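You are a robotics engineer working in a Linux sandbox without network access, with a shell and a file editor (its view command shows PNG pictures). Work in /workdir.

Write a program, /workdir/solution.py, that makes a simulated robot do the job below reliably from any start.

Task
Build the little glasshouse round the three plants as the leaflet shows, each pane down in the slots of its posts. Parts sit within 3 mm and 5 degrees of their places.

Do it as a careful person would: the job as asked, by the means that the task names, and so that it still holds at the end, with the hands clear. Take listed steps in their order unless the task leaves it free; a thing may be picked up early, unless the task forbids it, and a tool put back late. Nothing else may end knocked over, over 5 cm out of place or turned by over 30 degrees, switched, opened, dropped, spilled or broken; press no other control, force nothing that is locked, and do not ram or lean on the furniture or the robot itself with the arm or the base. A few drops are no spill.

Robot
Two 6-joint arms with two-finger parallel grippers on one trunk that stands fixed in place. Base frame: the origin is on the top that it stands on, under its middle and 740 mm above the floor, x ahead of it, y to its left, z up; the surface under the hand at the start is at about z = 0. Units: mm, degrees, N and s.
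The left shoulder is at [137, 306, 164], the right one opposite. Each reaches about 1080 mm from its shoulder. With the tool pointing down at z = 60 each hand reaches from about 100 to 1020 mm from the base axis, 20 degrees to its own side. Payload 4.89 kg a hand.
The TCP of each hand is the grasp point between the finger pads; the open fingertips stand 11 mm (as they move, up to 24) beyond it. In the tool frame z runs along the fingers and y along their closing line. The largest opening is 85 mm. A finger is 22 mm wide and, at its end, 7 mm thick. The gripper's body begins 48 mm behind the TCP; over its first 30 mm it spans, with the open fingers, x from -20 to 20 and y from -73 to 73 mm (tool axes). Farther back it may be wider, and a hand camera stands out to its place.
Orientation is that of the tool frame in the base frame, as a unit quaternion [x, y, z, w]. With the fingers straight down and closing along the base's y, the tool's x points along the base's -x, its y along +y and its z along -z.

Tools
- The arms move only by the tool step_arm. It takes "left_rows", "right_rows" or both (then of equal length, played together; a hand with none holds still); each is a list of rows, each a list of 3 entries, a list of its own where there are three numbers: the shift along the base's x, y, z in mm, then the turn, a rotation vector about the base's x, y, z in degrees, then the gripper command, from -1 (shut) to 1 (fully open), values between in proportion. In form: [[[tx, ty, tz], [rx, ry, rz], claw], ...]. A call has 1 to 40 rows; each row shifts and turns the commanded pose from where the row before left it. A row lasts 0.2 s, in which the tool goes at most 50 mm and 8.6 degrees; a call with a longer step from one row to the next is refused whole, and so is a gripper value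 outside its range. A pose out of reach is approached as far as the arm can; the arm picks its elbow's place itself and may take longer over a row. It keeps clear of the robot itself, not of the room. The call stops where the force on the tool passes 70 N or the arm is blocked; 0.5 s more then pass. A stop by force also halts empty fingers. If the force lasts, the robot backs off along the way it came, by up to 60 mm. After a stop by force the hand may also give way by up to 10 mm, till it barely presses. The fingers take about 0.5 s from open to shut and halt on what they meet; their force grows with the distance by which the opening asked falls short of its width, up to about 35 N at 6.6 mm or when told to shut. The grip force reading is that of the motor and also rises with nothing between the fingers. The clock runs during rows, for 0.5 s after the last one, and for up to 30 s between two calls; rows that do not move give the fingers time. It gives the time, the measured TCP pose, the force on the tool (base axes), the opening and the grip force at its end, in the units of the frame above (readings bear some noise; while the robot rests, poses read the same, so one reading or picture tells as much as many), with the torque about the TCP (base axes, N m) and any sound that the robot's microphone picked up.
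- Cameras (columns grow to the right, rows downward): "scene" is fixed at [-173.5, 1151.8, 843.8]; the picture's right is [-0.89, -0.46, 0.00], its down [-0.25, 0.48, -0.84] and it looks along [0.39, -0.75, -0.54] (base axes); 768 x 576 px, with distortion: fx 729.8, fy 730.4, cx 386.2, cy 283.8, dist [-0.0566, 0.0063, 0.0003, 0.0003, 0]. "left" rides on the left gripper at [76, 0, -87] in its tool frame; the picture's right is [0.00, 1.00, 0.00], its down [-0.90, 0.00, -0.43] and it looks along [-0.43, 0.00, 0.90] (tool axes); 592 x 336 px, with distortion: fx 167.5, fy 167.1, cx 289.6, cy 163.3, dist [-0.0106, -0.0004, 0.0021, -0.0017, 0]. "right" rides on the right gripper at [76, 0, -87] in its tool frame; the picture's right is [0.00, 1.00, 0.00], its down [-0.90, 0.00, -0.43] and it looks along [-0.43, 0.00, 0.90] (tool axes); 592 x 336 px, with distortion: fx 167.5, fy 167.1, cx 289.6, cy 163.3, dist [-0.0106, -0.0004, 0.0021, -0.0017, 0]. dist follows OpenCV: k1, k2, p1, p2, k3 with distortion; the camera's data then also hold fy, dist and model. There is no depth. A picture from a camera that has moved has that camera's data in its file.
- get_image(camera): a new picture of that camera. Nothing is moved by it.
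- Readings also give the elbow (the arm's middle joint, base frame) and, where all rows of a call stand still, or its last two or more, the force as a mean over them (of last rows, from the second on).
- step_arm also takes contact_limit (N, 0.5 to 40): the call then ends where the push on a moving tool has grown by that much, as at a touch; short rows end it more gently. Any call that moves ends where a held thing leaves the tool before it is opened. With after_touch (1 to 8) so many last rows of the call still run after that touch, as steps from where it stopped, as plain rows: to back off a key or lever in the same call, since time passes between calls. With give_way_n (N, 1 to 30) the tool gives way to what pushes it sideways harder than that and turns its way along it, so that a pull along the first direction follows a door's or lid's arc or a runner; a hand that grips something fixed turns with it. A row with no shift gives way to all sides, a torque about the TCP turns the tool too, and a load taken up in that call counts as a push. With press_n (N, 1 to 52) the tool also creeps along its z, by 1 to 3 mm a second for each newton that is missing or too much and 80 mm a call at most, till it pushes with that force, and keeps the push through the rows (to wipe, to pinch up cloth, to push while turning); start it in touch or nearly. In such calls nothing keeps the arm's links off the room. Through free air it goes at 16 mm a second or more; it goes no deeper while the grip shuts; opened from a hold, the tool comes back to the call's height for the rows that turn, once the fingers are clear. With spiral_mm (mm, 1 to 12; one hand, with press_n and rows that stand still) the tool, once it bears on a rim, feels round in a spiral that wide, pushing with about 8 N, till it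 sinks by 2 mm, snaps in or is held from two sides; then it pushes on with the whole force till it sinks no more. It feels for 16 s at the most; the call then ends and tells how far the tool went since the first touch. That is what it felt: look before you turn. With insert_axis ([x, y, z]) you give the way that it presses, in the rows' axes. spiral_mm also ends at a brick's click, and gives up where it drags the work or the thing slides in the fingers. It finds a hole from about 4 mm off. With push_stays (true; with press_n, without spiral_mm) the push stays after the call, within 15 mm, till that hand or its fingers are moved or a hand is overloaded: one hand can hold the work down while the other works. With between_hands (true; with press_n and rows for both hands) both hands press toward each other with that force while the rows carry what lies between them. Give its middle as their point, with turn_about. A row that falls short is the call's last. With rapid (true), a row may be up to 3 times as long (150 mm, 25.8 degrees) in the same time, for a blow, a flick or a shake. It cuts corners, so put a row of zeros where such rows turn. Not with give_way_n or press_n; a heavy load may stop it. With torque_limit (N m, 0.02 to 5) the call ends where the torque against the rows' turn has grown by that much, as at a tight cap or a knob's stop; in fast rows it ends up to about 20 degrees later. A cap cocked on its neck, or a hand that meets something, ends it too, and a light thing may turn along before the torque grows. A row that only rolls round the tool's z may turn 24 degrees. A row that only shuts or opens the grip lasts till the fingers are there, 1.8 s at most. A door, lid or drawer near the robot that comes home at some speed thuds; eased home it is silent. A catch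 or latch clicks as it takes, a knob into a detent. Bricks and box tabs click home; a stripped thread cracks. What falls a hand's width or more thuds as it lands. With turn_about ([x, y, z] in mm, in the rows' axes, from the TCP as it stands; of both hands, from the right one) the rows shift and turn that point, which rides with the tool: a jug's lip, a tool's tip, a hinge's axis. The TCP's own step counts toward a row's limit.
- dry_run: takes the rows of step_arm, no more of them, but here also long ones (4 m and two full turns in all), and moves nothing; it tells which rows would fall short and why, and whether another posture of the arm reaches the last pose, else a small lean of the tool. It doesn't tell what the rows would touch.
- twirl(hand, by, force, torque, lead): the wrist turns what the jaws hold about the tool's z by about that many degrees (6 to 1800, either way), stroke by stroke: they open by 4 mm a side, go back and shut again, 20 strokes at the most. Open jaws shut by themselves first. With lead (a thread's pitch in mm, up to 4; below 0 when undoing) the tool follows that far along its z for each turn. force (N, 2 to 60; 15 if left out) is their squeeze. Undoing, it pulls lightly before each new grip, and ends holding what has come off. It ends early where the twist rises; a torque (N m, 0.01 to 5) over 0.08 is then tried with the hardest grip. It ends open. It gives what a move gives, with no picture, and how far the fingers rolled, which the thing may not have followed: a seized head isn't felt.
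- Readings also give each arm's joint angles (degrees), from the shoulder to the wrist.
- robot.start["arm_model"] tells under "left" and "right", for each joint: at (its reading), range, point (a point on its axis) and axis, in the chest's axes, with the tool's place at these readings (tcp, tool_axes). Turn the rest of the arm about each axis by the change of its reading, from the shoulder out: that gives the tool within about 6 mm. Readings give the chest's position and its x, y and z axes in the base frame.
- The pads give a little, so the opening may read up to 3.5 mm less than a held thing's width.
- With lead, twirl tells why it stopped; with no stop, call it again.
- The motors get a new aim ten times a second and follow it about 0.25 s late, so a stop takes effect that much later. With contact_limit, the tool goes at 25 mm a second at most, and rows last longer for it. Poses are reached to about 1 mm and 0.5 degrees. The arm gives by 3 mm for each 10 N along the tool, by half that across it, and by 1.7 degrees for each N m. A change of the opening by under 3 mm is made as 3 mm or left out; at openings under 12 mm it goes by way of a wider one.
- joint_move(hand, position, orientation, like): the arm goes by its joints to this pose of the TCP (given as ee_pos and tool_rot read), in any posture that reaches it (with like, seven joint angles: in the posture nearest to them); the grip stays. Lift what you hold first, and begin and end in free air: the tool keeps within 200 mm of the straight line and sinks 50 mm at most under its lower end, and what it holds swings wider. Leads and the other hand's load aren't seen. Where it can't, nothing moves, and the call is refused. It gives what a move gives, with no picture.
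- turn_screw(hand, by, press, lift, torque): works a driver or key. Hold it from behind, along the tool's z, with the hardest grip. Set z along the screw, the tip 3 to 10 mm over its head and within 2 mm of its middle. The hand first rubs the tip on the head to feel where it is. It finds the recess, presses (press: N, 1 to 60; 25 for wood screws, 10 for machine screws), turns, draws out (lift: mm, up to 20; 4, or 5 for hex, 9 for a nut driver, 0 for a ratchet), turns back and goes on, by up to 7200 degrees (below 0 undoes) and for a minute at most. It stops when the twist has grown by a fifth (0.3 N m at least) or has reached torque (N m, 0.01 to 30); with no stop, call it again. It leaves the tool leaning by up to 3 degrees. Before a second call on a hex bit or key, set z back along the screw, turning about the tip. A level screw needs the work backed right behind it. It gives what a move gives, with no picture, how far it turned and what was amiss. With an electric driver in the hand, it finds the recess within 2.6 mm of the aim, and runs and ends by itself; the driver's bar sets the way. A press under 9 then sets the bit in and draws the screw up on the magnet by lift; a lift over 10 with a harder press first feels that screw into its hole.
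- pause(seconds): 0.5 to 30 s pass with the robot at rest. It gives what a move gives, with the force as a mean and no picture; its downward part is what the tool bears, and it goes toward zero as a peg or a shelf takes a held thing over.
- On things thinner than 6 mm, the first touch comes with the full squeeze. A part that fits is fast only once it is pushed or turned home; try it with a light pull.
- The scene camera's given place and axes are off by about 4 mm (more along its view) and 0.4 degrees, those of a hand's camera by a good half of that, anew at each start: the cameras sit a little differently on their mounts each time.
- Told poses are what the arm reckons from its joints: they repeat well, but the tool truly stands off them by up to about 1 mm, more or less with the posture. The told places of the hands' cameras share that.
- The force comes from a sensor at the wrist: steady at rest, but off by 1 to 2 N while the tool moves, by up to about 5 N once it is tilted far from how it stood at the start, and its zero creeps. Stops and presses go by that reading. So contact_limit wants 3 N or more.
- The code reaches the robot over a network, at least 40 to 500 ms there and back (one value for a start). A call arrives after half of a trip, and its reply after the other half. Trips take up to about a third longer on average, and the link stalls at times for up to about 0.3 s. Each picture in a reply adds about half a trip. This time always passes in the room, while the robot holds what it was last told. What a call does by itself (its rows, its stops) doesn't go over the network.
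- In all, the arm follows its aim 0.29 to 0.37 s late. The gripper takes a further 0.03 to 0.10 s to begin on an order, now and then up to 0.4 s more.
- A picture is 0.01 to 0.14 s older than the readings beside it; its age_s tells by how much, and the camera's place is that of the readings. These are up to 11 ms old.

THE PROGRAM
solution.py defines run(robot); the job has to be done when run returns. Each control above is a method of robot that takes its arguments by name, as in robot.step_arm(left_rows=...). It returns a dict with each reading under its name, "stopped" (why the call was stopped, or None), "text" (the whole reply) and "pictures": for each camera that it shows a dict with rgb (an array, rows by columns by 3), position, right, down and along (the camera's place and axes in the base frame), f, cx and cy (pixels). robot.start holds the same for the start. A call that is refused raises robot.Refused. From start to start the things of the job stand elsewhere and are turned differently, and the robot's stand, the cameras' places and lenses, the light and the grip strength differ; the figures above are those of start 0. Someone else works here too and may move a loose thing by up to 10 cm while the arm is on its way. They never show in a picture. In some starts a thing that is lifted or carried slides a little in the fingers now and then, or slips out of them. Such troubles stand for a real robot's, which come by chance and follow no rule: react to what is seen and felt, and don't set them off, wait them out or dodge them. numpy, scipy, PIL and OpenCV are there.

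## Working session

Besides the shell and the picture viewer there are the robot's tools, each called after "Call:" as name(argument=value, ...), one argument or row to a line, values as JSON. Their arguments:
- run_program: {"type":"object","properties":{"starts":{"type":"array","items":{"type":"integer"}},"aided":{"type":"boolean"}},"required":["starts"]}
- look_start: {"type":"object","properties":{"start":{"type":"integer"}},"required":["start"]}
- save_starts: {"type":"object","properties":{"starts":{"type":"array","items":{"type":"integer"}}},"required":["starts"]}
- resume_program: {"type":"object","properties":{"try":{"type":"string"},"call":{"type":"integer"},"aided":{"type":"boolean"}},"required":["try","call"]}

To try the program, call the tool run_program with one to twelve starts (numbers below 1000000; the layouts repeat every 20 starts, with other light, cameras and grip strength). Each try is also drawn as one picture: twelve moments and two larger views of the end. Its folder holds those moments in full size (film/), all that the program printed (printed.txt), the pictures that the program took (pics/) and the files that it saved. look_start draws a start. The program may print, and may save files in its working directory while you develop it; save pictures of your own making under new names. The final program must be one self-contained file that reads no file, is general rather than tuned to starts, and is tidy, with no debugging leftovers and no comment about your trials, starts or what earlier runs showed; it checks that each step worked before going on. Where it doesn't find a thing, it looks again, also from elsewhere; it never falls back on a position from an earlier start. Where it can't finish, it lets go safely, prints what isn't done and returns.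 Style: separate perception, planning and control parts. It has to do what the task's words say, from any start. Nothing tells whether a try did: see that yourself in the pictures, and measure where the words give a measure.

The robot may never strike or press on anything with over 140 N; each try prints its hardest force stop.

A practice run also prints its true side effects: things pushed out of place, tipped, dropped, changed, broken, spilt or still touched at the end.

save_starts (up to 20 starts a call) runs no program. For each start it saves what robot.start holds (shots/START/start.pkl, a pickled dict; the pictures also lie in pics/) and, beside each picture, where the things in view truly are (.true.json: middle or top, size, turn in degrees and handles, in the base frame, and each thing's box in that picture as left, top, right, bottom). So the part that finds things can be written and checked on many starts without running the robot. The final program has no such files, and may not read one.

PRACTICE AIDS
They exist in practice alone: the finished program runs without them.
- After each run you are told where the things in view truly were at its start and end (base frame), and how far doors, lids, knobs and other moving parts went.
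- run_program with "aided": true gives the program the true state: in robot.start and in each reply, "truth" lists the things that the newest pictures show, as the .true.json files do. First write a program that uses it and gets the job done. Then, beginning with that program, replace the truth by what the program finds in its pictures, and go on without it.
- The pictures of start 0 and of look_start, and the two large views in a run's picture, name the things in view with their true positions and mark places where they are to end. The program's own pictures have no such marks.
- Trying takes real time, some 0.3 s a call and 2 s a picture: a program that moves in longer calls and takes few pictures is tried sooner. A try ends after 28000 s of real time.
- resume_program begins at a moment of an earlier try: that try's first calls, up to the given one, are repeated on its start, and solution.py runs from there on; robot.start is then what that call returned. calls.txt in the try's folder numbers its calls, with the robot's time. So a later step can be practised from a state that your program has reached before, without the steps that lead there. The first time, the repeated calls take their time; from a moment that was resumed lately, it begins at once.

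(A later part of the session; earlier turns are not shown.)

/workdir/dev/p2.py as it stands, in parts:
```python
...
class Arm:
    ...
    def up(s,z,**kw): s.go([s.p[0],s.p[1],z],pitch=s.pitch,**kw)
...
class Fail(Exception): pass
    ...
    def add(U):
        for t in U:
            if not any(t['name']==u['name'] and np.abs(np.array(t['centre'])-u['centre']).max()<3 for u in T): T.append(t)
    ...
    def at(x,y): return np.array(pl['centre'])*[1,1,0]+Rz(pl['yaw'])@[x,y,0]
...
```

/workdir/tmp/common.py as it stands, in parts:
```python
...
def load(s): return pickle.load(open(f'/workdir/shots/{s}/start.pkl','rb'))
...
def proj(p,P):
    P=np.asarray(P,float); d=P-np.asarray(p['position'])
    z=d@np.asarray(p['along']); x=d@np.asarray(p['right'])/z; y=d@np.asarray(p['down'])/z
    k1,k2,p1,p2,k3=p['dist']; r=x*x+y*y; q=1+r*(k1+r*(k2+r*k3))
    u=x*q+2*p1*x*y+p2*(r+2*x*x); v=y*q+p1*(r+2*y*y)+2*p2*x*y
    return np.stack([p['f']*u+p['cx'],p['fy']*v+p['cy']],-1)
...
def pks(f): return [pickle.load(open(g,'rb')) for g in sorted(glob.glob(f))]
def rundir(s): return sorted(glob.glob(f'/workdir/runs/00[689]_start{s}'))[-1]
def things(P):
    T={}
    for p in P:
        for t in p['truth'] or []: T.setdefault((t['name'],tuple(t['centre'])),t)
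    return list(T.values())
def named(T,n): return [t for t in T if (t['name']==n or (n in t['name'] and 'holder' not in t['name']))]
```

View /workdir/tmp/m.png

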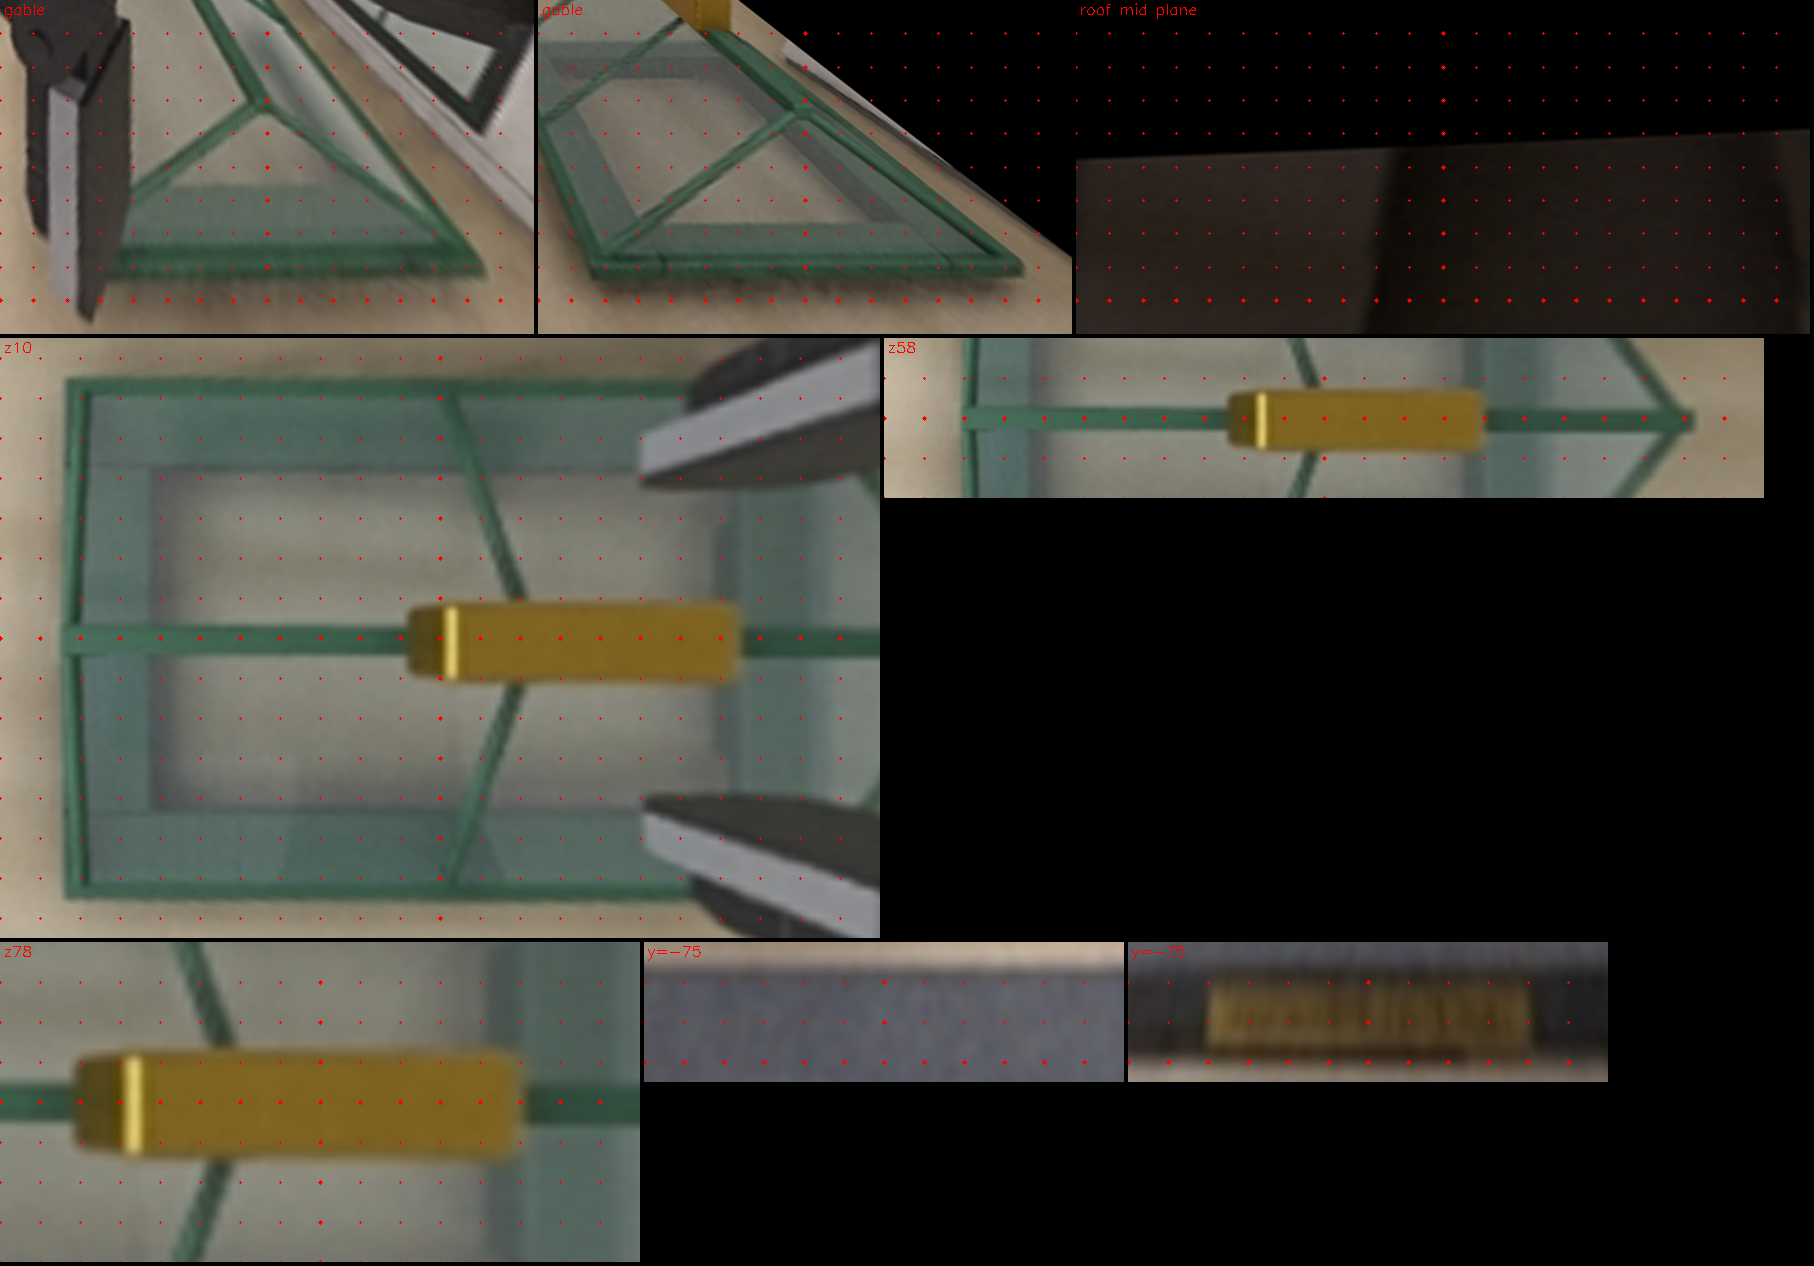

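```bash
mkdir -p /workdir/src && cd /workdir/src && cat > a_head.py <<'E'
"""Builds the little glasshouse round its three plants.

The steps are those of the leaflet: pots, corner posts, long panes, short panes, eaves frame and
roof. Each part is found with a hand camera, measured again in the fingers, lowered into its
place by touch, and looked at once more before the next one is fetched.

Units are mm, degrees and N. A pose is a 4 x 4 matrix. A part's own frame has its origin under
its middle, with x along its length and z up. The hand's frame has its origin at the TCP, with
z up the wrist and y along the closing line, so that the camera rides on its -x side.
"""

import itertools
import math
from dataclasses import dataclass, field

import cv2
import numpy as np
from scipy.optimize import least_squares
from scipy.spatial.transform import Rotation

# ======================================================================================
# Geometry
# ======================================================================================


def pose(x=0.0, y=0.0, z=0.0, yaw=0.0):
    return motion([x, y, z, 0, 0, yaw])


def motion(step):
    """The pose for a shift and a rotation vector, given as six numbers."""
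    matrix = np.eye(4)
    matrix[:3, :3] = Rotation.from_rotvec(np.radians(step[3:])).as_matrix()
    matrix[:3, 3] = step[:3]
    return matrix


def difference(first, second):
    """The six numbers that lead from the first pose to the second, in the first one's axes."""
    step = np.linalg.inv(first) @ second
    return np.r_[step[:3, 3], np.degrees(Rotation.from_matrix(step[:3, :3]).as_rotvec())]


def apply(matrix, points):
    return np.asarray(points, float) @ matrix[:3, :3].T + matrix[:3, 3]


def yaw_of(matrix):
    return math.degrees(math.atan2(matrix[1, 0], matrix[0, 0]))


def at_height(matrix, z):
    return pose(z=z - matrix[2, 3]) @ matrix


def distance(first, second):
    """The level distance between two poses."""
    return float(np.linalg.norm(first[:2, 3] - second[:2, 3]))


def wrap(angle, period=360.0):
    return (angle + period / 2) % period - period / 2


def ramp(value, zero, one):
    return np.clip((value - zero) / (one - zero), 0.0, 1.0)


def line(start, end, spacing=4.0):
    """Samples along an edge: each row holds a point and the edge's direction."""
    start, end = np.array(start, float), np.array(end, float)
    length = np.linalg.norm(end - start)
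    count = max(2, round(length / spacing))
    points = start + np.outer((np.arange(count) + 1) / (count + 1), end - start)
    return np.hstack([points, np.tile((end - start) / length, (count, 1))])


def outline(corners, z, spacing=4.0):
    pairs = zip(corners, corners[1:] + corners[:1])
    return np.vstack([line((*a, z), (*b, z), spacing) for a, b in pairs])


def mirrored(quarter):
    """The corners of a doubly symmetric polygon, from those in its first quadrant."""
    half = quarter + [(-x, y) for x, y in reversed(quarter)]
    return half + [(-x, -y) for x, y in half]


def rectangle(half_x, half_y, z, spacing=4.0):
    return outline(mirrored([(half_x, half_y)]), z, spacing)


def circle(radius, z, count=32):
    angle = np.arange(count) * 2 * np.pi / count
    cos, sin, zero = np.cos(angle), np.sin(angle), np.zeros(count)
    return np.stack([radius * cos, radius * sin, zero + z, -sin, cos, zero], axis=1)


def area(half_x, half_y, z, spacing=8.0):
    """Points that cover a level rectangle."""
    xs, ys = (np.linspace(-h, h, 1 + round(2 * h / spacing)) for h in (half_x, half_y))
    return np.array([(x, y, z) for x in xs for y in ys])


def repeated(samples, offsets):
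    """Copies of points or edge samples at several level offsets."""
    padding = samples.shape[1] - 2
    return np.vstack([samples + np.pad(np.array(o, float), (0, padding)) for o in offsets])


E
cat > b_shapes.py <<'E'
# ======================================================================================
# What the things look like
# ======================================================================================


@dataclass(eq=False)
class Shape:
    """The look of a thing, in its own frame."""

    edges: np.ndarray  # samples of the edges that show from above
    patches: list  # (colour, weight, points); a negative weight means "not this colour"
    period: float  # it looks the same after this turn; 0 if it is round
    foot: float = 0.0  # the height of its foot before the build
    edge_weight: float = 1.0  # how much the edges count beside the patches


SOCKETS = [(-85, -55), (85, -55), (85, 55), (-85, 55)]
WELLS = [(-52, 0), (0, 0), (52, 0)]
NAMEPLATE = line((-30, -75, 12), (30, -75, 12))[:, :3]

PLINTH = Shape(
    edges=rectangle(105, 75, 24),
    patches=[("slate", 1.0, area(95, 65, 24, 12)), ("slate", -1.0, rectangle(122, 92, 24, 12))],
    period=180,
)

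LEAFLET_LEAN = 0.505  # how far its face leans back for each mm of height
LEAFLET = Shape(
    edges=np.vstack([line((0, -210, 0), (0, 210, 0), 10)]),
    patches=[("pale", 0.5, repeated(area(0, 200, z), [(12 + LEAFLET_LEAN * z, 0)])) for z in (0, 60)]
    + [("pale", -0.5, repeated(area(0, 200, 0), [(-14, 0)]))]
    + [("pale", -0.5, repeated(area(10, 5, 0), [(16, -226), (16, 226)]))],
    period=360,
    edge_weight=0.5,
)


def pot_shape(*patches):
    return Shape(circle(20.5, 45), [*patches, ("dark", 0.5, circle(17, 45))], period=0)


POT_WALL = np.vstack([circle(17, 12), circle(19, 28)])
WHITE_POT = pot_shape(("maroon", 1.0, area(8, 8, 52, 4)))
YELLOW_POT = pot_shape(("yellow", 2.5, POT_WALL))
BLUE_POT = pot_shape(("blue", 2.5, POT_WALL))

POST_TOP = mirrored([(4.4, 3.2), (9.4, 3.2), (9.4, 9.4), (3.2, 9.4), (3.2, 4.4)])
POST_CORNERS = repeated(area(1, 1, 126, 2), [(0, 0)] + mirrored([(6.3, 6.3)]))
POST = Shape(
    edges=outline(POST_TOP, 126, 2),
    patches=[("metal", 0.5, POST_CORNERS), ("metal", -0.5, rectangle(16, 16, 126))],
    period=90,
    foot=7,
)


def pane_shape(half_length):
    rail = rectangle(half_length, 2, 99)
    beyond = repeated(area(3, 0, 99, 2), [(-half_length - 7, 0), (half_length + 7, 0)])
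    patches = [
        ("green", 1.0, area(half_length - 2, 0, 99, 3)),
        ("green", -0.7, repeated(area(half_length, 0, 99), [(0, -8), (0, 8)])),
        ("green", -0.4, beyond),
    ]
    return Shape(rail, patches, period=180, foot=6, edge_weight=0.5)


LONG_PANE = pane_shape(79)
SHORT_PANE = pane_shape(49)

FRAME_OUTSIDE = [(91, 40.5), (99.5, 40.5), (99.5, 69.5), (70.5, 69.5), (70.5, 61)]
FRAME_INSIDE = [(79, 40.5), (70.5, 40.5), (70.5, 49)]
FRAME = Shape(
    edges=np.vstack([outline(mirrored(FRAME_OUTSIDE), 16), outline(mirrored(FRAME_INSIDE), 16)]),
    patches=[
        ("green", 1.0, np.vstack([rectangle(85, 55, 16), repeated(area(8, 8, 16), SOCKETS)])),
        ("green", -1.0, area(60, 32, 16)),
    ],
    period=180,
    edge_weight=0.5,
)

RIDGE = np.vstack([line((s * 36, y, 59), (s * 90, y, 59)) for s in (-1, 1) for y in (-2.5, 2.5)])
ROOF = Shape(
    edges=np.vstack([rectangle(95, 65, 10), RIDGE, rectangle(24.7, 6.8, 78, 3)]),
    patches=[("yellow", 1.0, area(20, 3, 78, 4)), ("green", 1.0, rectangle(92, 62, 10))],
    period=180,
)


E
cat > c_percept.py <<'E'
# ======================================================================================
# Perception
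# ======================================================================================

WORK_AREA = ((70, 680), (-540, 540))  # the part of the table within the arms' reach
FINGERTIP_ROW = 180  # the gripper shows only below this row of a hand camera's picture


class Camera:
    """A hand camera, with what has been learnt about its mount and its colour cast."""

    def __init__(self):
        self.mount = np.zeros(6)  # correction of its told pose, in its own axes
        self.calibrated = False
        self.table_colours = []

    def table_colour(self):
        return np.median(self.table_colours, axis=0)


class View:
    """One picture of a hand camera."""

    def __init__(self, camera, picture, gap):
        self.camera, self.picture, self.gap = camera, picture, gap
        self.position = np.array(picture["position"], float)
        self.axes = np.array([picture[key] for key in ("right", "down", "along")], float)
        rgb = cv2.GaussianBlur(np.asarray(picture["rgb"], np.float32), (0, 0), 0.6)
        self._note_table_colour(rgb)
        self.image = ((rgb + 2) / (camera.table_colour() + 2)).astype(np.float32)
        self.slopes = [cv2.Scharr(self.image, -1, *order) / 32 for order in ((1, 0), (0, 1))]
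        self.colours = self._classify()
        self.open_view = self._mask_gripper()

    def _note_table_colour(self, rgb):
        pixels = self.project(area(230, 450, 0, 10) + (330, 0, 0))
        inside = (pixels >= 0).all(axis=1) & (pixels < (rgb.shape[1], FINGERTIP_ROW)).all(axis=1)
        seen = rgb[pixels[inside, 1].astype(int), pixels[inside, 0].astype(int)]
        if len(seen) > 50:
            ranked = seen[np.argsort(seen.sum(axis=1))]
            self.camera.table_colours.append(np.median(ranked[len(seen) // 2 :], axis=0))

    def _classify(self):
        """How well each pixel fits each colour, judged against the wood of the table."""
        red, green, blue = np.moveaxis(np.log(self.image), 2, 0)
        light, warm, tint = (red + green + blue) / 3, red - blue, green - (red + blue) / 2
        neutral = ramp(np.abs(tint + 0.03), 0.14, 0.07) * ramp(warm, -0.6, -0.45)
        return {
            "slate": neutral * ramp(warm, -0.12, -0.22) * ramp(light, -0.1, -0.3),
            "pale": neutral * ramp(warm, -0.06, -0.14) * ramp(light, -0.6, -0.35),
            "metal": neutral * ramp(warm, -0.06, -0.18) * ramp(light, -0.9, -0.6),
            "green": ramp(tint - 0.5 * np.maximum(warm, 0), 0.04, 0.16),
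            "yellow": ramp(warm, 0.3, 0.6) * ramp(tint, 0.06, 0.16),
            "blue": ramp(warm, -0.36, -0.52) * ramp(tint, 0.06, 0.0),
            "maroon": ramp(tint, -0.08, -0.18) * ramp(light, -0.4, -0.7),
            "dark": ramp(light, -0.3, -0.8),
        }

    def _mask_gripper(self):
        """1 where the picture shows the room, 0 on the gripper and along the border."""
        mask = np.zeros(self.image.shape[:2], np.float32)
        mask[3:-3, 3:-3] = 1
        inner, top = 0.65 * self.gap, FINGERTIP_ROW
        finger = [(inner - 2, top), (inner + 22, top), (inner + 42, 224), (inner + 85, 226)]
        finger += [(250, 336), (0, 336), (0, 268), (inner - 2, 268)]
        middle = self.picture["cx"] + 1.3 * self.camera.mount[0]
        for side in (-1, 1):
            cv2.fillPoly(mask, [np.int32([(middle + side * u, v) for u, v in finger])], 0)
        return mask

    def project(self, points, mount=None):
        """The pixels of points in the base frame; points behind the camera land far outside."""
        mount = self.camera.mount if mount is None else mount
        local = apply(motion(mount), (points - self.position) @ self.axes.T)
        depth = np.maximum(local[..., 2], 1e-3)
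        x, y = (np.clip(local[..., axis] / depth, -3, 3) for axis in (0, 1))
        k1, k2, p1, p2, k3 = self.picture["dist"]
        r2 = x * x + y * y
        radial = 1 + r2 * (k1 + r2 * (k2 + r2 * k3))
        u = x * radial + 2 * p1 * x * y + p2 * (r2 + 2 * x * x)
        v = y * radial + p1 * (r2 + 2 * y * y) + 2 * p2 * x * y
        lens = self.picture
        return np.stack([lens["f"] * u + lens["cx"], lens["fy"] * v + lens["cy"]], axis=-1)

    def project_edges(self, edges, where):
        """The pixels and pixel normals of a thing's edge samples."""
        pixels = self.project(apply(where, edges[:, :3]))
        along = self.project(apply(where, edges[:, :3] + edges[:, 3:])) - pixels
        along /= np.linalg.norm(along, axis=1, keepdims=True) + 1e-9
        return pixels, along[:, ::-1] * (1, -1)

    def contrast(self, pixels, normals):
        """The change of colour per pixel along the given directions."""
        by_u, by_v = (sample(slope, pixels, cv2.INTER_CUBIC) for slope in self.slopes)
        return np.linalg.norm(by_u * normals[..., :1] + by_v * normals[..., 1:], axis=-1)

    def nearest_edges(self, pixels, normals, reach):
        """For each sample, the strongest edge within reach along its normal, and its contrast."""
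        offsets = np.arange(-reach, reach + 0.1, 0.25)
        probes = pixels[:, None] + normals[:, None] * offsets[:, None]
        profile = self.contrast(probes, normals[:, None])
        peak = profile.argmax(axis=1)
        inner = np.clip(peak, 1, len(offsets) - 2)
        before, top, after = (profile[np.arange(len(peak)), inner + k] for k in (-1, 0, 1))
        bend = np.minimum(before - 2 * top + after, -1e-6)
        offset = offsets[inner] + 0.25 * np.clip(0.5 * (before - after) / bend, -1, 1)
        return pixels + normals * offset[:, None], top * (peak == inner)

    def shows(self, pixels):
        return sample(self.open_view, pixels) > 0.99

    def share(self, colour, points):
        """How much of the given points has this colour, or None if they are out of sight."""
        pixels = self.project(points)
        shown = self.shows(pixels)
        return float(sample(self.colours[colour], pixels)[shown].mean()) if shown.any() else None


def sample(image, pixels, interpolation=cv2.INTER_LINEAR):
    grid = np.float32(pixels if pixels.ndim == 3 else pixels[None])
    values = cv2.remap(image, grid, None, interpolation)
    return values if pixels.ndim == 3 else values[0]


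def edge_field(image):
    """Two maps that tell the direction of the edges in an image, as its doubled angle."""
    by_x, by_y = (cv2.Scharr(image, -1, *order) / 32 for order in ((1, 0), (0, 1)))
    xx, yy, xy = ((a * b).sum(axis=2) for a, b in ((by_x, by_x), (by_y, by_y), (by_x, by_y)))
    scale = xx + yy + 0.04**2
    return {"cos": (yy - xx) / scale, "sin": -2 * xy / scale}


def level_maps(views, xs, ys, z, names):
    """Maps of a level plane seen from above, as the mean over all views that show each spot."""
    points = np.stack([*np.meshgrid(xs, ys), np.full((len(ys), len(xs)), z)], axis=-1)
    sums, count = dict.fromkeys(names, 0), 0
    for view in views:
        pixels = view.project(points)
        shown = np.float32(view.shows(pixels))
        maps = edge_field(sample(view.image, pixels)) if "cos" in names else {}
        for name in names:
            layer = maps[name] if name in maps else sample(view.colours[name], pixels)
            sums[name] = sums[name] + layer * shown
        count = count + shown
    return {name: np.float32(total / np.maximum(count, 1)) for name, total in sums.items()}


def template(shape, yaw):
    """What speaks for a shape at this yaw: (map name, points, weights), point by point."""
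    turn = pose(yaw=yaw)
    points, along = apply(turn, shape.edges[:, :3]), apply(turn, shape.edges[:, 3:])
    angle, weight = 2 * np.arctan2(along[:, 1], along[:, 0]), shape.edge_weight / len(points)
    terms = [("cos", points, weight * np.cos(angle)), ("sin", points, weight * np.sin(angle))]
    for colour, weight, patch in shape.patches:
        terms.append((colour, apply(turn, patch[:, :3]), np.full(len(patch), weight / len(patch))))
    return terms


def search(shape, views, region, step, foot=None, yaws=None):
    """The best upright poses of a shape within a region, as (score, pose), best first."""
    foot = shape.foot if foot is None else foot
    terms = template(shape, 0)
    radius = max(np.hypot(points[:, 0], points[:, 1]).max() for _, points, _ in terms)
    margin = math.ceil(radius / step) + 1
    if yaws is None:
        yaws = np.arange(0, shape.period or 1, math.degrees(min(1.5 * step / radius, 0.15)))
    xs, ys = (np.arange(-margin, (high - low) / step + margin + 1) * step + low for low, high in region)
    wanted = {}
    for name, points, _ in terms:
        for z in np.unique(points[:, 2]):
            wanted.setdefault(z, set()).add(name)
    maps = {z: level_maps(views, xs, ys, foot + z, names) for z, names in wanted.items()}

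    scores = []
    for yaw in yaws:
        score = 0
        for name, points, weights in template(shape, yaw):
            cells = np.round(points[:, :2] / step).astype(int) + margin
            for z in np.unique(points[:, 2]):
                level = points[:, 2] == z
                kernel = np.zeros((2 * margin + 1, 2 * margin + 1), np.float32)
                np.add.at(kernel, (cells[level, 1], cells[level, 0]), weights[level])
                score = score + cv2.matchTemplate(maps[z][name], kernel, cv2.TM_CCORR)
        scores.append(score)
    best, best_yaw = np.max(scores, axis=0), np.asarray(yaws)[np.argmax(scores, axis=0)]

    window = np.ones((2 * round(15 / step) + 1,) * 2, np.uint8)
    rows, columns = np.nonzero(best >= cv2.dilate(best, window))
    peaks = sorted(zip(rows, columns), key=lambda cell: -best[cell])[:12]
    return [
        (float(best[r, c]), pose(xs[c + margin], ys[r + margin], foot, best_yaw[r, c]))
        for r, c in peaks
    ]


def around(where, radius):
    return [(middle - radius, middle + radius) for middle in where[:2, 3]]


def fit(edges, views, guess, spread, mount_spread=(0,) * 6, reaches=(3, 2, 1.5), masked=True):
    """Refines a pose so that the edge samples lie on the edges in the pictures.

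    The spreads say how far each of the six numbers of the pose, and of the camera's mount, may
    be off; a zero holds it. Returns the pose, the mount and the share of samples that agree.
    """
    scale = np.r_[spread, mount_spread].astype(float)
    free = scale > 0

    def unpack(values):
        steps = np.zeros(12)
        steps[free] = values * scale[free]
        return guess @ motion(steps[:6]), views[0].camera.mount + steps[6:]

    def misses(values, matches):
        where, mount = unpack(values)
        return [
            ((view.project(apply(where, points), mount) - targets) * normals).sum(axis=1)
            for view, points, targets, normals, _ in matches
        ]

    def residuals(values, matches, weights):
        return np.r_[np.concatenate(misses(values, matches)) * weights, values]

    values = np.zeros(free.sum())
    for reach in reaches:
        where, mount = unpack(values)
        matches = []
        for view in views:
            _, normals = view.project_edges(edges, where)
            pixels = view.project(apply(where, edges[:, :3]), mount)
            shown = view.shows(pixels) | (not masked)
            if shown.any():
                targets, contrast = view.nearest_edges(pixels[shown], normals[shown], reach)
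                matches.append((view, edges[shown, :3], targets, normals[shown], contrast))
        if not matches:
            return guess, views[0].camera.mount, 0.0
        contrast = np.concatenate([match[-1] for match in matches])
        for _ in range(3):
            miss = np.concatenate(misses(values, matches))
            weights = 1.5 * ramp(contrast, 0.01, 0.08) / np.sqrt(1 + (miss / (0.3 * reach)) ** 2)
            values = least_squares(residuals, values, args=(matches, weights), max_nfev=4).x
    agree = (np.abs(np.concatenate(misses(values, matches))) < 0.7) & (contrast > 0.02)
    return (*unpack(values), agree.sum() / max(len(agree), len(edges) / 4))


E
cat > ../tmp/pv.py <<'E'
import sys,time,types; sys.path.insert(0,'/workdir/tmp')
from common import *
M=types.ModuleType('M'); sys.modules['M']=M
exec(compile(''.join(open(f).read() for f in sorted(glob.glob('/workdir/src/[a-z]_*.py'))),'main','exec'),M.__dict__)
def views(cam,P,h='left'): 
    for p in P: M.View(cam,p,p['tcp'][h][2])
    return [M.View(cam,p,p['tcp'][h][2]) for p in P]
def err(T,t,per,off=(0,0)):
    return np.r_[T[:2,3]-t['centre'][:2]-off,M.wrap(M.yaw_of(T)-t['yaw'],per) if per else 0]
E
cat > ../tmp/t1.py <<'E'
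from pv import *
C=pickle.load(open('/workdir/tmp/cal.pkl','rb'))
for s in map(int,sys.argv[1:]):
    P=pks(rundir(s)+'/*survey.pkl'); T=things(P); cam=M.Camera(); V=views(cam,P); out=[]; t0=time.time()
    for n,sh,k in(('plinth',M.PLINTH,1),('leaflet',M.LEAFLET,1),('houseleek',M.WHITE_POT,1),('spiky',M.YELLOW_POT,1),('small red',M.BLUE_POT,1),('corner post',M.POST,4),('long pane',M.LONG_PANE,2),('short pane',M.SHORT_PANE,2),('eaves',M.FRAME,1),('roof',M.ROOF,1)):
        step=5 if n in('plinth','leaflet') else 3 if n in('eaves','roof') else 2
        R=M.search(sh,V,M.WORK_AREA,step,yaws=range(-20,21,2) if n=='leaflet' else None)
        if n=='plinth': cam.mount=C[s,'left'][3:]; V=views(cam,P)
        tt=named(T,n) or named(things(pks(rundir(s)+'/*leaflet.pkl')),n)
        if n=='leaflet': tt=[dict(centre=[tt[0]['centre'][0]-97,tt[0]['centre'][1]],yaw=tt[0]['yaw']+90)]
        good=[sc for sc,p in R if min(np.hypot(*err(p,t,0)[:2]) for t in tt)<(20 if n=='leaflet' else 8)]
        bad=[sc for sc,p in R if min(np.hypot(*err(p,t,0)[:2]) for t in tt)>=(20 if n=='leaflet' else 8)]
        g=good[k-1] if len(good)>=k else 0
        out.append('%s %.2f/%.2f%s'%(n[:5],g,bad[0],'!' if g<bad[0] else ' '))
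    print(s,' '.join(out),'%.0fs'%(time.time()-t0),flush=True)
E
cd ../tmp && (OMP_NUM_THREADS=1 python t1.py $(seq 20 29) > o1.txt & OMP_NUM_THREADS=1 python t1.py $(seq 30 39) > o2.txt; wait; cat o1.txt o2.txt)
```

```text
Traceback (most recent call last):
Traceback (most recent call last):
  File "/workdir/tmp/t1.py", line 1, in <module>
    from pv import *
  File "/workdir/tmp/pv.py", line 4, in <module>
    exec(compile(''.join(open(f).read() for f in sorted(glob.glob('/workdir/src/[a-z]_*.py'))),'main','exec'),M.__dict__)
    ~~~~^^^^^^^^^^^^^^^^^^^^^^^^^^^^^^^^^^^^^^^^^^^^^^^^^^^^^^^^^^^^^^^^^^^^^^^^^^^^^^^^^^^^^^^^^^^^^^^^^^^^^^^^^^^^^^^^^
  File "main", line 186, in <module>
ValueError: all the input array dimensions except for the concatenation axis must match exactly, but along dimension 1, the array at index 0 has size 6 and the array at index 1 has size 3
  File "/workdir/tmp/t1.py", line 1, in <module>
    from pv import *
  File "/workdir/tmp/pv.py", line 4, in <module>
    exec(compile(''.join(open(f).read() for f in sorted(glob.glob('/workdir/src/[a-z]_*.py'))),'main','exec'),M.__dict__)
    ~~~~^^^^^^^^^^^^^^^^^^^^^^^^^^^^^^^^^^^^^^^^^^^^^^^^^^^^^^^^^^^^^^^^^^^^^^^^^^^^^^^^^^^^^^^^^^^^^^^^^^^^^^^^^^^^^^^^^
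  File "main", line 186, in <module>
    return _nx.concatenate(arrs, 0, dtype=dtype, casting=casting)
           ~~~~~~~~~~~~~~~^^^^^^^^^^^^^^^^^^^^^^^^^^^^^^^^^^^^^^^
ValueError: all the input array dimensions except for the concatenation axis must match exactly, but along dimension 1, the array at index 0 has size 6 and the array at index 1 has size 3
```

```bash
cd /workdir/src && python - <<'E'
s=open('b_shapes.py').read()
s=s.replace('''        ("green", 1.0, np.vstack([rectangle(85, 55, 16), repeated(area(8, 8, 16), SOCKETS)])),
''','''        ("green", 0.6, rectangle(85, 55, 16)),
        ("green", 0.4, repeated(area(8, 8, 16), SOCKETS)),
''')
open('b_shapes.py','w').write(s)
E
cd ../tmp && (OMP_NUM_THREADS=1 python t1.py $(seq 20 29) > o1.txt 2>&1 & OMP_NUM_THREADS=1 python t1.py $(seq 30 39) > o2.txt 2>&1; wait; cat o1.txt o2.txt)
```

```text
Traceback (most recent call last):
  File "/workdir/tmp/t1.py", line 7, in <module>
    R=M.search(sh,V,M.WORK_AREA,step,yaws=range(-20,21,2) if n=='leaflet' else None)
  File "main", line 384, in search
KeyError: np.float64(23.999999999999996)
Traceback (most recent call last):
  File "/workdir/tmp/t1.py", line 7, in <module>
    R=M.search(sh,V,M.WORK_AREA,step,yaws=range(-20,21,2) if n=='leaflet' else None)
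  File "main", line 384, in search
KeyError: np.float64(23.999999999999996)
```

```bash
cd /workdir/src && python - <<'E'
s=open('c_percept.py').read()
a=s.index('def template('); b=s.index('def around(')
s=s[:a]+'''def template(shape, yaw):
    """What speaks for a shape at this yaw, as (map name, height, level points, weights)."""
    angle = 2 * (np.arctan2(shape.edges[:, 4], shape.edges[:, 3]) + math.radians(yaw))
    weight = shape.edge_weight / len(angle)
    terms = [("cos", weight * np.cos(angle), shape.edges), ("sin", weight * np.sin(angle), shape.edges)]
    for colour, weight, points in shape.patches:
        terms.append((colour, np.full(len(points), weight / len(points)), points))
    for name, weights, points in terms:
        for z in np.unique(points[:, 2]):
            level = points[:, 2] == z
            yield name, z, apply(pose(yaw=yaw), points[level, :3])[:, :2], weights[level]


def search(shape, views, region, step, foot=None, yaws=None):
    """The best upright poses of a shape within a region, as (score, pose), best first."""
    foot = shape.foot if foot is None else foot
    wanted, radius = {}, 0
    for name, z, points, _ in template(shape, 0):
        wanted.setdefault(z, set()).add(name)
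        radius = max(radius, np.linalg.norm(points, axis=1).max())
    if yaws is None:
        yaws = np.arange(0, shape.period or 1, math.degrees(min(1.5 * step / radius, 0.15)))
    margin = math.ceil(radius / step) + 1
    xs, ys = (low + step * np.arange(-margin, (high - low) / step + margin) for low, high in region)
    maps = {z: level_maps(views, xs, ys, foot + z, names) for z, names in wanted.items()}

    scores = []
    for yaw in yaws:
        score = 0
        for name, z, points, weights in template(shape, yaw):
            cells = np.round(points / step).astype(int) + margin
            kernel = np.zeros((2 * margin + 1, 2 * margin + 1), np.float32)
            np.add.at(kernel, (cells[:, 1], cells[:, 0]), weights)
            score = score + cv2.matchTemplate(maps[z][name], kernel, cv2.TM_CCORR)
        scores.append(score)
    best, best_yaw = np.max(scores, axis=0), np.asarray(yaws)[np.argmax(scores, axis=0)]

    window = np.ones((2 * round(15 / step) + 1,) * 2, np.uint8)
    rows, columns = np.nonzero(best >= cv2.dilate(best, window))
    peaks = sorted(zip(rows, columns), key=lambda cell: -best[cell])[:12]
    return [
        (float(best[r, c]), pose(xs[c + margin], ys[r + margin], foot, best_yaw[r, c]))
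        for r, c in peaks
    ]


'''+s[b:]
open('c_percept.py','w').write(s)
E
cd ../tmp && cat > par.sh <<'E'
#!/bin/bash
# par.sh script a b c d : run on two halves
s=$1; shift; n=$(( ($#+1)/2 )); A=("${@:1:$n}"); B=("${@:$((n+1))}")
export OMP_NUM_THREADS=1 OPENBLAS_NUM_THREADS=1 OPENCV_FOR_THREADS_NUM=1
python $s "${A[@]}" > o1.txt 2>&1 & python $s "${B[@]}" > o2.txt 2>&1; wait; cat o1.txt o2.txt
E
chmod +x par.sh; ./par.sh t1.py $(seq 20 39)
```

```text
20 plint 1.86/0.78  leafl 1.24/0.89  house 2.35/1.15  spiky 1.98/1.35  small 1.58/1.35  corne 0.67/0.29  long  0.69/0.45  short 0.43/0.75! eaves 1.35/0.55  roof 2.14/1.18  5s
21 plint 1.86/0.62  leafl 1.24/0.99  house 2.35/1.15  spiky 2.29/1.35  small 1.58/1.35  corne 0.77/0.26  long  0.82/0.54  short 0.73/0.81! eaves 1.35/0.69  roof 2.46/1.12  4s
22 plint 1.87/0.52  leafl 1.10/0.77  house 2.30/1.14  spiky 2.01/1.33  small 1.18/1.31! corne 0.71/0.32  long  0.96/0.58  short 0.80/0.96! eaves 1.32/0.75  roof 2.48/1.13  4s
23 plint 1.83/0.67  leafl 1.19/0.86  house 2.35/1.16  spiky 2.43/1.35  small 2.02/1.35  corne 0.90/0.30  long  0.93/0.70  short 0.94/0.89  eaves 1.30/0.67  roof 2.39/1.21  4s
24 plint 1.85/0.57  leafl 1.12/1.03  house 2.26/1.20  spiky 1.98/1.26  small 1.35/1.26  corne 0.70/0.26  long  0.67/0.49  short 0.57/0.62! eaves 1.32/0.65  roof 2.23/1.24  4s
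25 plint 1.86/0.77  leafl 1.18/1.02  house 2.36/1.03  spiky 2.17/1.37  small 1.95/1.37  corne 0.77/0.31  long  0.98/0.65  short 0.82/0.96! eaves 1.33/0.58  roof 2.31/1.16  4s
26 plint 1.86/0.63  leafl 1.19/1.01  house 2.28/1.19  spiky 2.08/1.29  small 1.66/1.29  corne 0.73/0.37  long  0.88/0.58  short 0.69/0.79! eaves 1.32/0.70  roof 2.47/1.22  4s
27 plint 1.87/1.16  leafl 1.24/0.67  house 2.23/1.02  spiky 1.53/1.26  small 1.76/1.26  corne 0.77/0.31  long  0.84/0.50  short 0.59/0.90! eaves 1.24/0.52  roof 2.14/1.09  4s
28 plint 1.84/0.61  leafl 1.12/1.01  house 2.29/1.31  spiky 1.81/1.29  small 1.52/1.29  corne 0.69/0.32  long  0.71/0.55  short 0.53/0.68! eaves 1.28/0.75  roof 2.33/1.20  4s
29 plint 1.84/0.59  leafl 1.26/0.64  house 2.31/1.13  spiky 1.96/1.33  small 1.71/1.33  corne 0.88/0.29  long  0.87/0.71  short 0.89/0.85  eaves 1.38/0.72  roof 2.53/1.08  4s
30 plint 1.80/0.94  leafl 1.33/0.78  house 2.29/1.07  spiky 2.16/1.29  small 1.82/1.29  corne 0.69/0.31  long  1.05/0.61  short 0.76/0.95! eaves 1.33/0.52  roof 2.29/1.10  5s
31 plint 1.83/0.56  leafl 1.18/1.01  house 2.28/1.20  spiky 1.91/1.29  small 1.67/1.29  corne 0.80/0.29  long  0.69/0.47  short 0.58/0.71! eaves 1.32/0.63  roof 2.31/1.19  4s
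32 plint 1.85/0.51  leafl 1.00/0.88  house 2.26/1.15  spiky 1.90/1.47  small 1.44/1.26  corne 0.61/0.38  long  0.60/0.55  short 0.58/0.64! eaves 1.33/0.78  roof 2.45/1.25  4s
33 plint 1.82/0.59  leafl 1.21/0.69  house 2.27/1.17  spiky 2.00/1.27  small 1.41/1.27  corne 0.74/0.29  long  0.78/0.51  short 0.72/0.76! eaves 1.34/0.69  roof 2.43/1.24  4s
34 plint 1.82/0.67  leafl 1.18/0.70  house 2.33/1.12  spiky 2.22/1.34  small 1.69/1.34  corne 0.67/0.28  long  0.99/0.65  short 0.76/0.91! eaves 1.32/0.68  roof 2.44/1.14  4s
35 plint 1.86/0.62  leafl 1.07/1.02  house 2.37/1.08  spiky 2.35/1.38  small 1.35/1.38! corne 0.58/0.32  long  0.87/0.54  short 0.69/0.82! eaves 1.35/0.69  roof 2.44/1.19  4s
36 plint 1.82/0.69  leafl 1.22/0.61  house 2.32/1.47  spiky 2.07/1.32  small 1.77/1.32  corne 0.85/0.33  long  0.79/0.57  short 0.71/0.76! eaves 1.32/0.61  roof 2.24/1.11  4s
37 plint 1.84/0.61  leafl 1.25/1.01  house 2.29/1.13  spiky 2.13/1.30  small 1.53/1.30  corne 0.79/0.29  long  0.79/0.56  short 0.74/0.71  eaves 1.37/0.64  roof 2.44/1.12  4s
38 plint 1.78/0.53  leafl 1.04/0.88  house 2.34/1.10  spiky 1.73/1.34  small 1.47/1.34  corne 0.68/0.31  long  0.75/0.48  short 0.63/0.76! eaves 1.31/0.67  roof 2.32/1.17  4s
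39 plint 1.74/0.59  leafl 1.31/0.62  house 2.35/1.29  spiky 2.38/1.35  small 1.73/1.35  corne 0.63/0.26  long  0.93/0.64  short 0.79/0.87! eaves 1.35/0.65  roof 2.41/1.29  4s
```

```bash
cd /workdir/src && python - <<'E'
s=open('b_shapes.py').read()
a=s.index('def pot_shape'); b=s.index('POST_TOP =')
s=s[:a]+'''def pot_shape(own):
    """A pot is told from the others by the colour of its wall, the white one by its plant."""
    wall, plant = np.vstack([circle(17, 12), circle(19, 28)]), area(8, 8, 52, 4)
    marks = [("maroon", 0.8, plant), ("yellow", 2.5, wall), ("blue", 3.0, wall)]
    patches = [(colour, weight * (1 if colour == own else -1), at) for colour, weight, at in marks]
    return Shape(circle(20.5, 45), patches + [("dark", 0.5, circle(17, 45))], period=0)


WHITE_POT, YELLOW_POT, BLUE_POT = pot_shape("maroon"), pot_shape("yellow"), pot_shape("blue")

'''+s[b:]
s=s.replace('''repeated(area(3, 0, 99, 2), [(-half_length - 7, 0), (half_length + 7, 0)])''','''repeated(area(6, 0, 99, 2), [(-half_length - 12, 0), (half_length + 12, 0)])''').replace('("green", -0.4, beyond)','("green", -1.2, beyond)')
open('b_shapes.py','w').write(s)
E
cd ../tmp; ./par.sh t1.py $(seq 20 39) | cut -c1-3,38-140
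cat > t2.py <<'E'
from pv import *
C=pickle.load(open('/workdir/tmp/cal.pkl','rb'))
K={'pot':[('houseleek',M.WHITE_POT),('spiky',M.YELLOW_POT),('small red',M.BLUE_POT)],'post':[('corner post',M.POST)]*4,'pane':[('long pane',M.LONG_PANE)]*2+[('short pane',M.SHORT_PANE)]*2,'frame':[('eaves',M.FRAME)],'roof':[('roof',M.ROOF)]}
for s in map(int,sys.argv[1:]):
  d=rundir(s); cams={}; offs={}
  for h in('left','right'):
    cam=cams[h]=M.Camera(); P=pks(d+f'/*{h}_survey.pkl')+pks(d+f'/*{h}_cal.pkl'); views(cam,P,h); cam.mount=C[s,h][3:]
    offs[h]=C[s,h][:2]-named(things(P),'plinth')[0]['centre'][:2]
  for k,L in K.items():
    out=[]
    for tag in('far','near'):
      F=sorted(glob.glob(d+f'/x*_{k}{tag}.pkl'))
      if len(F)!=len(L): continue
      for f,(n,sh) in zip(F,L):
        p=pickle.load(open(f,'rb')); h=f.split('_')[-2]; v=M.View(cams[h],p,p['tcp'][h][2]); tcp=p['tcp'][h][0]
        tt=named(p['truth'],n)
        if not tt: continue
        t=min(tt,key=lambda t:np.hypot(*(t['centre'][:2]-tcp[:2]))); g=M.pose(*t['centre'][:2])
        R=M.search(sh,[v],M.around(g,110),1.5)
        ok=lambda q:min(np.hypot(*err(q,u,0)[:2]) for u in tt)<8
        me=[(sc,q) for sc,q in R if np.hypot(*err(q,t,0)[:2])<8]; bad=max(sc for sc,q in R if not ok(q))
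        if not me: out.append('MISS'); continue
        w,_,ag=M.fit(sh.edges,[v],me[0][1],(3,3,0,0,0,3 if sh.period else 0))
        e=err(w,t,sh.period,offs[h]); e[:2]=rz(t['yaw'])[:2,:2].T@e[:2] if k=='pane' else e[:2]
        out.append('%.2f/%.2f a%.2f(%.1f %.1f %.1f)'%(me[0][0],bad,ag,*e))
      out.append('\n       ')
    print(s,k,' '.join(out).rstrip())
E
./par.sh t2.py 0 1 2 4 5 7
```

```text
20 house 2.15/0.88  spiky 1.98/0.97  small 1.73/0.76  corne 0.67/0.29  long  0.68/0.44  short 0.42/0.67! e
21 house 2.15/1.04  spiky 2.29/1.10  small 1.71/0.76  corne 0.77/0.26  long  0.83/0.54  short 0.74/0.71  e
22 house 2.10/0.78  spiky 2.01/1.33  small 1.26/0.74  corne 0.71/0.32  long  0.92/0.57  short 0.80/0.85! e
23 house 2.15/0.73  spiky 2.43/0.99  small 2.25/0.75  corne 0.90/0.30  long  0.93/0.70  short 0.96/0.81  e
24 house 2.06/0.77  spiky 1.98/1.15  small 1.41/0.77  corne 0.70/0.26  long  0.65/0.49  short 0.55/0.57! e
25 house 2.16/0.77  spiky 2.17/0.94  small 2.14/0.96  corne 0.77/0.31  long  0.98/0.65  short 0.82/0.83! e
26 house 2.09/0.74  spiky 2.08/1.16  small 1.79/0.74  corne 0.73/0.37  long  0.88/0.59  short 0.69/0.69  e
27 house 2.04/0.78  spiky 1.53/0.95  small 1.91/0.75  corne 0.77/0.31  long  0.84/0.50  short 0.60/0.82! e
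28 house 2.09/1.16  spiky 1.81/0.79  small 1.63/0.74  corne 0.69/0.32  long  0.67/0.54  short 0.51/0.63! e
29 house 2.12/1.02  spiky 1.96/1.04  small 1.85/0.75  corne 0.88/0.29  long  0.84/0.70  short 0.90/0.79  e
30 house 2.09/0.77  spiky 2.16/1.00  small 1.98/0.77  corne 0.69/0.31  long  1.04/0.60  short 0.75/0.85! e
31 house 2.09/0.75  spiky 1.91/1.22  small 1.80/0.75  corne 0.80/0.29  long  0.69/0.47  short 0.57/0.66! e
32 house 2.06/0.74  spiky 1.90/1.47  small 1.51/0.86  corne 0.61/0.38  long  0.58/0.54  short 0.60/0.58  e
33 house 2.07/0.74  spiky 2.00/1.03  small 1.52/0.73  corne 0.74/0.29  long  0.78/0.52  short 0.72/0.66  e
34 house 2.14/0.95  spiky 2.22/0.95  small 1.83/0.73  corne 0.67/0.28  long  1.02/0.65  short 0.75/0.82! e
35 house 2.17/0.95  spiky 2.35/1.20  small 1.43/0.74  corne 0.58/0.32  long  0.85/0.54  short 0.70/0.72! e
36 house 2.12/1.30  spiky 2.07/1.10  small 1.95/0.79  corne 0.85/0.33  long  0.78/0.59  short 0.70/0.70  e
37 house 2.09/0.74  spiky 2.13/1.06  small 1.67/0.74  corne 0.79/0.29  long  0.78/0.55  short 0.77/0.65  e
38 house 2.14/0.80  spiky 1.73/1.23  small 1.55/0.80  corne 0.68/0.31  long  0.77/0.49  short 0.64/0.72! e
39 house 2.15/0.78  spiky 2.38/1.19  small 1.89/0.76  corne 0.63/0.26  long  0.93/0.64  short 0.79/0.76  e
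0 pot 2.25/0.71 a0.91(1.0 0.2 0.0) 1.55/0.76 a1.00(0.8 -0.1 0.0) 2.07/0.67 a0.91(0.8 0.5 0.0) 
        2.18/0.57 a0.84(1.5 0.6 0.0) 2.02/0.74 a0.94(0.6 0.1 0.0) 2.05/0.78 a0.38(1.6 1.1 0.0)
0 post 0.96/0.34 a0.90(0.0 -0.0 2.8) 1.13/0.35 a0.85(-0.1 0.3 2.7) 1.14/0.37 a0.85(-0.2 -0.2 -0.4) 1.16/0.40 a0.90(0.7 0.1 -0.1) 
        0.95/0.35 a0.85(0.1 -0.2 2.3) 1.02/0.43 a0.94(0.0 -0.3 -0.2) 1.21/0.46 a0.92(-0.1 -0.1 -0.6) 1.24/0.42 a0.96(0.3 -0.4 1.7)
0 pane 0.68/0.41 a0.77(0.3 -3.4 -0.9) 0.63/0.46 a0.67(0.1 2.5 0.0) 0.64/0.47 a0.46(-0.3 0.2 -2.9) 0.64/0.48 a0.63(0.9 2.3 -0.2) 
        0.98/0.82 a0.88(0.2 1.7 -0.2) 0.98/0.82 a0.88(0.1 1.8 -0.2) 0.89/0.55 a0.71(0.9 2.1 -0.3) 0.90/0.49 a0.94(0.8 2.1 -0.2)
0 frame 1.12/0.53 a0.90(0.3 -0.2 -0.2) 
        1.02/0.55 a0.85(0.5 0.3 -0.2)
0 roof 
1 pot 2.23/0.87 a0.88(-0.3 -0.1 0.0) 1.90/0.72 a1.00(0.6 -0.0 0.0) 1.58/0.66 a0.69(0.5 1.6 0.0)
1 post 1.16/0.33 a1.00(-0.7 1.3 0.4) 1.20/0.39 a1.00(-0.4 1.7 0.3) 1.19/0.41 a1.00(-0.7 1.5 0.4) 1.05/0.41 a0.67(-1.1 2.0 2.8) 
        0.98/0.43 a0.69(-0.6 1.1 0.1) 1.08/0.50 a0.81(-0.3 1.3 -0.4) 1.03/0.46 a0.81(-0.4 1.4 0.9) 1.09/0.48 a0.69(-0.6 1.0 0.7)
1 pane 1.35/0.89 a0.52(-0.8 -0.9 2.2) 1.32/0.89 a0.82(-0.9 1.0 0.1) 1.30/0.46 a0.67(-0.8 2.3 0.2) 1.30/0.48 a0.75(-1.2 2.1 -0.0) 
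        1.45/0.95 a1.00(-1.0 2.0 -0.1) 1.45/0.92 a0.86(-0.9 2.1 -0.1) 1.42/0.89 a0.92(-1.9 2.7 -0.2) 1.42/0.49 a1.00(-1.9 2.3 0.1)
1 frame 1.15/0.50 a0.80(0.2 -0.1 -0.6) 
        1.00/0.44 a0.89(-0.1 0.1 -0.6)
1 roof 
2 pot 2.22/0.76 a1.00(0.1 -0.4 0.0) 2.09/0.74 a0.97(1.0 -0.3 0.0) 1.66/0.60 a0.81(-0.6 0.5 0.0) 
        2.17/0.70 a0.84(0.7 -0.1 0.0) 2.34/0.74 a0.81(1.8 0.3 0.0) 2.05/0.69 a0.59(-0.2 -0.2 0.0)
2 post 
2 pane 
2 frame 
2 roof 
4 pot 2.20/0.85 a1.00(-0.5 -0.3 0.0) 2.26/0.77 a1.00(-0.0 -0.6 0.0) 2.25/0.80 a0.56(-0.6 -0.4 0.0) 
        2.08/0.60 a0.84(0.2 -0.5 0.0) 2.47/0.75 a0.78(0.2 -0.4 0.0) 2.35/0.84 a0.50(1.0 -0.6 0.0)
4 post 1.17/0.16 a1.00(0.1 -1.0 0.7) 1.25/0.25 a1.00(-0.2 -0.9 0.5) 1.19/0.34 a0.94(-0.8 -0.0 0.5) 1.02/0.37 a0.75(-0.4 0.4 -3.4) 
        1.22/0.37 a1.00(0.1 -0.8 0.3) 1.28/0.30 a1.00(-0.2 -0.8 0.3) 1.12/0.46 a0.73(-0.5 0.2 0.5) 0.99/0.37 a0.56(0.1 0.0 -0.3)
4 pane 1.40/0.90 a0.76(-0.8 1.1 0.6) 1.39/0.92 a0.80(-0.5 1.1 0.1) 1.38/0.46 a0.69(0.0 2.1 0.0) 1.40/0.47 a0.71(0.2 1.9 0.2) 
        1.44/0.93 a0.81(0.0 1.5 0.4) 1.44/0.91 a0.93(0.4 1.2 0.4) 1.42/0.88 a0.81(-0.3 2.1 0.2) 1.45/0.49 a0.98(-0.4 1.6 0.3)
4 frame 1.35/0.62 a0.81(-0.4 -1.0 0.2) 
        1.18/0.58 a0.87(0.5 -0.5 0.2)
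4 roof 2.61/0.70 a0.83(-0.7 -0.6 -0.2) 
        2.39/0.61 a0.83(-0.3 -0.6 -0.3)
5 pot 2.24/0.71 a1.00(-0.3 0.1 0.0) 1.67/0.88 a0.94(-0.1 0.7 0.0) 1.83/0.82 a0.66(-0.2 -0.4 0.0) 
        2.21/0.68 a0.81(-0.2 -0.1 0.0) 2.33/1.25 a0.66(0.0 0.7 0.0) 2.04/0.76 a0.53(2.2 -1.2 0.0)
5 post 1.13/0.28 a0.98(-0.1 -0.8 2.0) 1.16/0.34 a1.00(-0.3 -0.4 0.1) 1.20/0.39 a1.00(-0.2 -0.0 -0.3) 1.00/0.45 a0.73(-0.3 0.5 -0.1) 
        1.14/0.37 a0.71(0.1 -0.8 -2.2) 1.11/0.40 a0.85(0.0 -0.7 -2.9) 1.19/0.59 a1.00(-0.2 -0.5 0.2) 1.01/0.50 a0.67(-0.1 0.6 -0.7)
5 pane 0.91/0.50 a0.67(0.2 2.2 0.6) 0.67/0.53 a0.58(0.3 2.0 0.5) 0.64/0.45 a0.75(1.0 2.0 0.5) 0.67/0.45 a0.75(1.4 2.2 0.1) 
        1.14/0.88 a0.86(0.0 2.1 0.4) 1.28/0.89 a0.87(0.4 2.3 0.4) 1.14/0.66 a0.88(1.7 2.0 0.4) 1.16/0.48 a0.88(1.7 2.3 0.3)
5 frame 1.33/0.54 a0.67(0.4 0.3 -0.1) 
        0.83/0.43 a0.98(0.4 1.2 -0.2)
5 roof 
7 pot 2.20/0.86 a0.97(0.1 -0.2 0.0) 1.59/0.52 a0.88(0.2 -0.5 0.0) 1.77/0.71 a0.50(0.5 -0.0 0.0)
7 post 1.07/0.37 a0.94(0.2 -0.4 -0.9) 1.24/0.48 a1.00(0.4 0.7 -1.0) 1.22/0.44 a1.00(0.1 0.7 -1.3) 1.12/0.46 a0.81(0.6 0.8 1.2) 
        1.21/0.44 a0.83(0.2 -0.2 -1.3) 1.18/0.45 a0.87(0.5 0.8 0.8) 1.08/0.49 a0.81(-0.0 0.8 -0.3) 1.16/0.48 a0.73(0.5 0.6 0.5)
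7 pane 1.09/1.01 a0.35(-1.5 1.8 3.6) 1.06/0.83 a0.63(-0.8 2.1 -0.2) 1.10/0.46 a0.65(-0.9 2.5 -0.3) 1.30/0.46 a0.81(-1.5 2.5 -0.2) 
        1.37/0.96 a0.77(-0.9 2.7 -0.1) 1.42/0.97 a0.89(-0.8 2.1 -0.2) 1.39/0.93 a0.88(-1.7 2.3 -0.5) 1.40/0.86 a0.85(-2.2 2.6 -0.4)
7 frame 1.31/0.52 a0.65(0.1 -0.3 -0.3) 
        1.12/0.55 a0.82(0.4 0.8 -0.4)
7 roof 1.12/0.61 a0.62(1.1 -1.1 0.4) 
        1.51/0.53 a0.48(0.1 -1.1 0.5)
```

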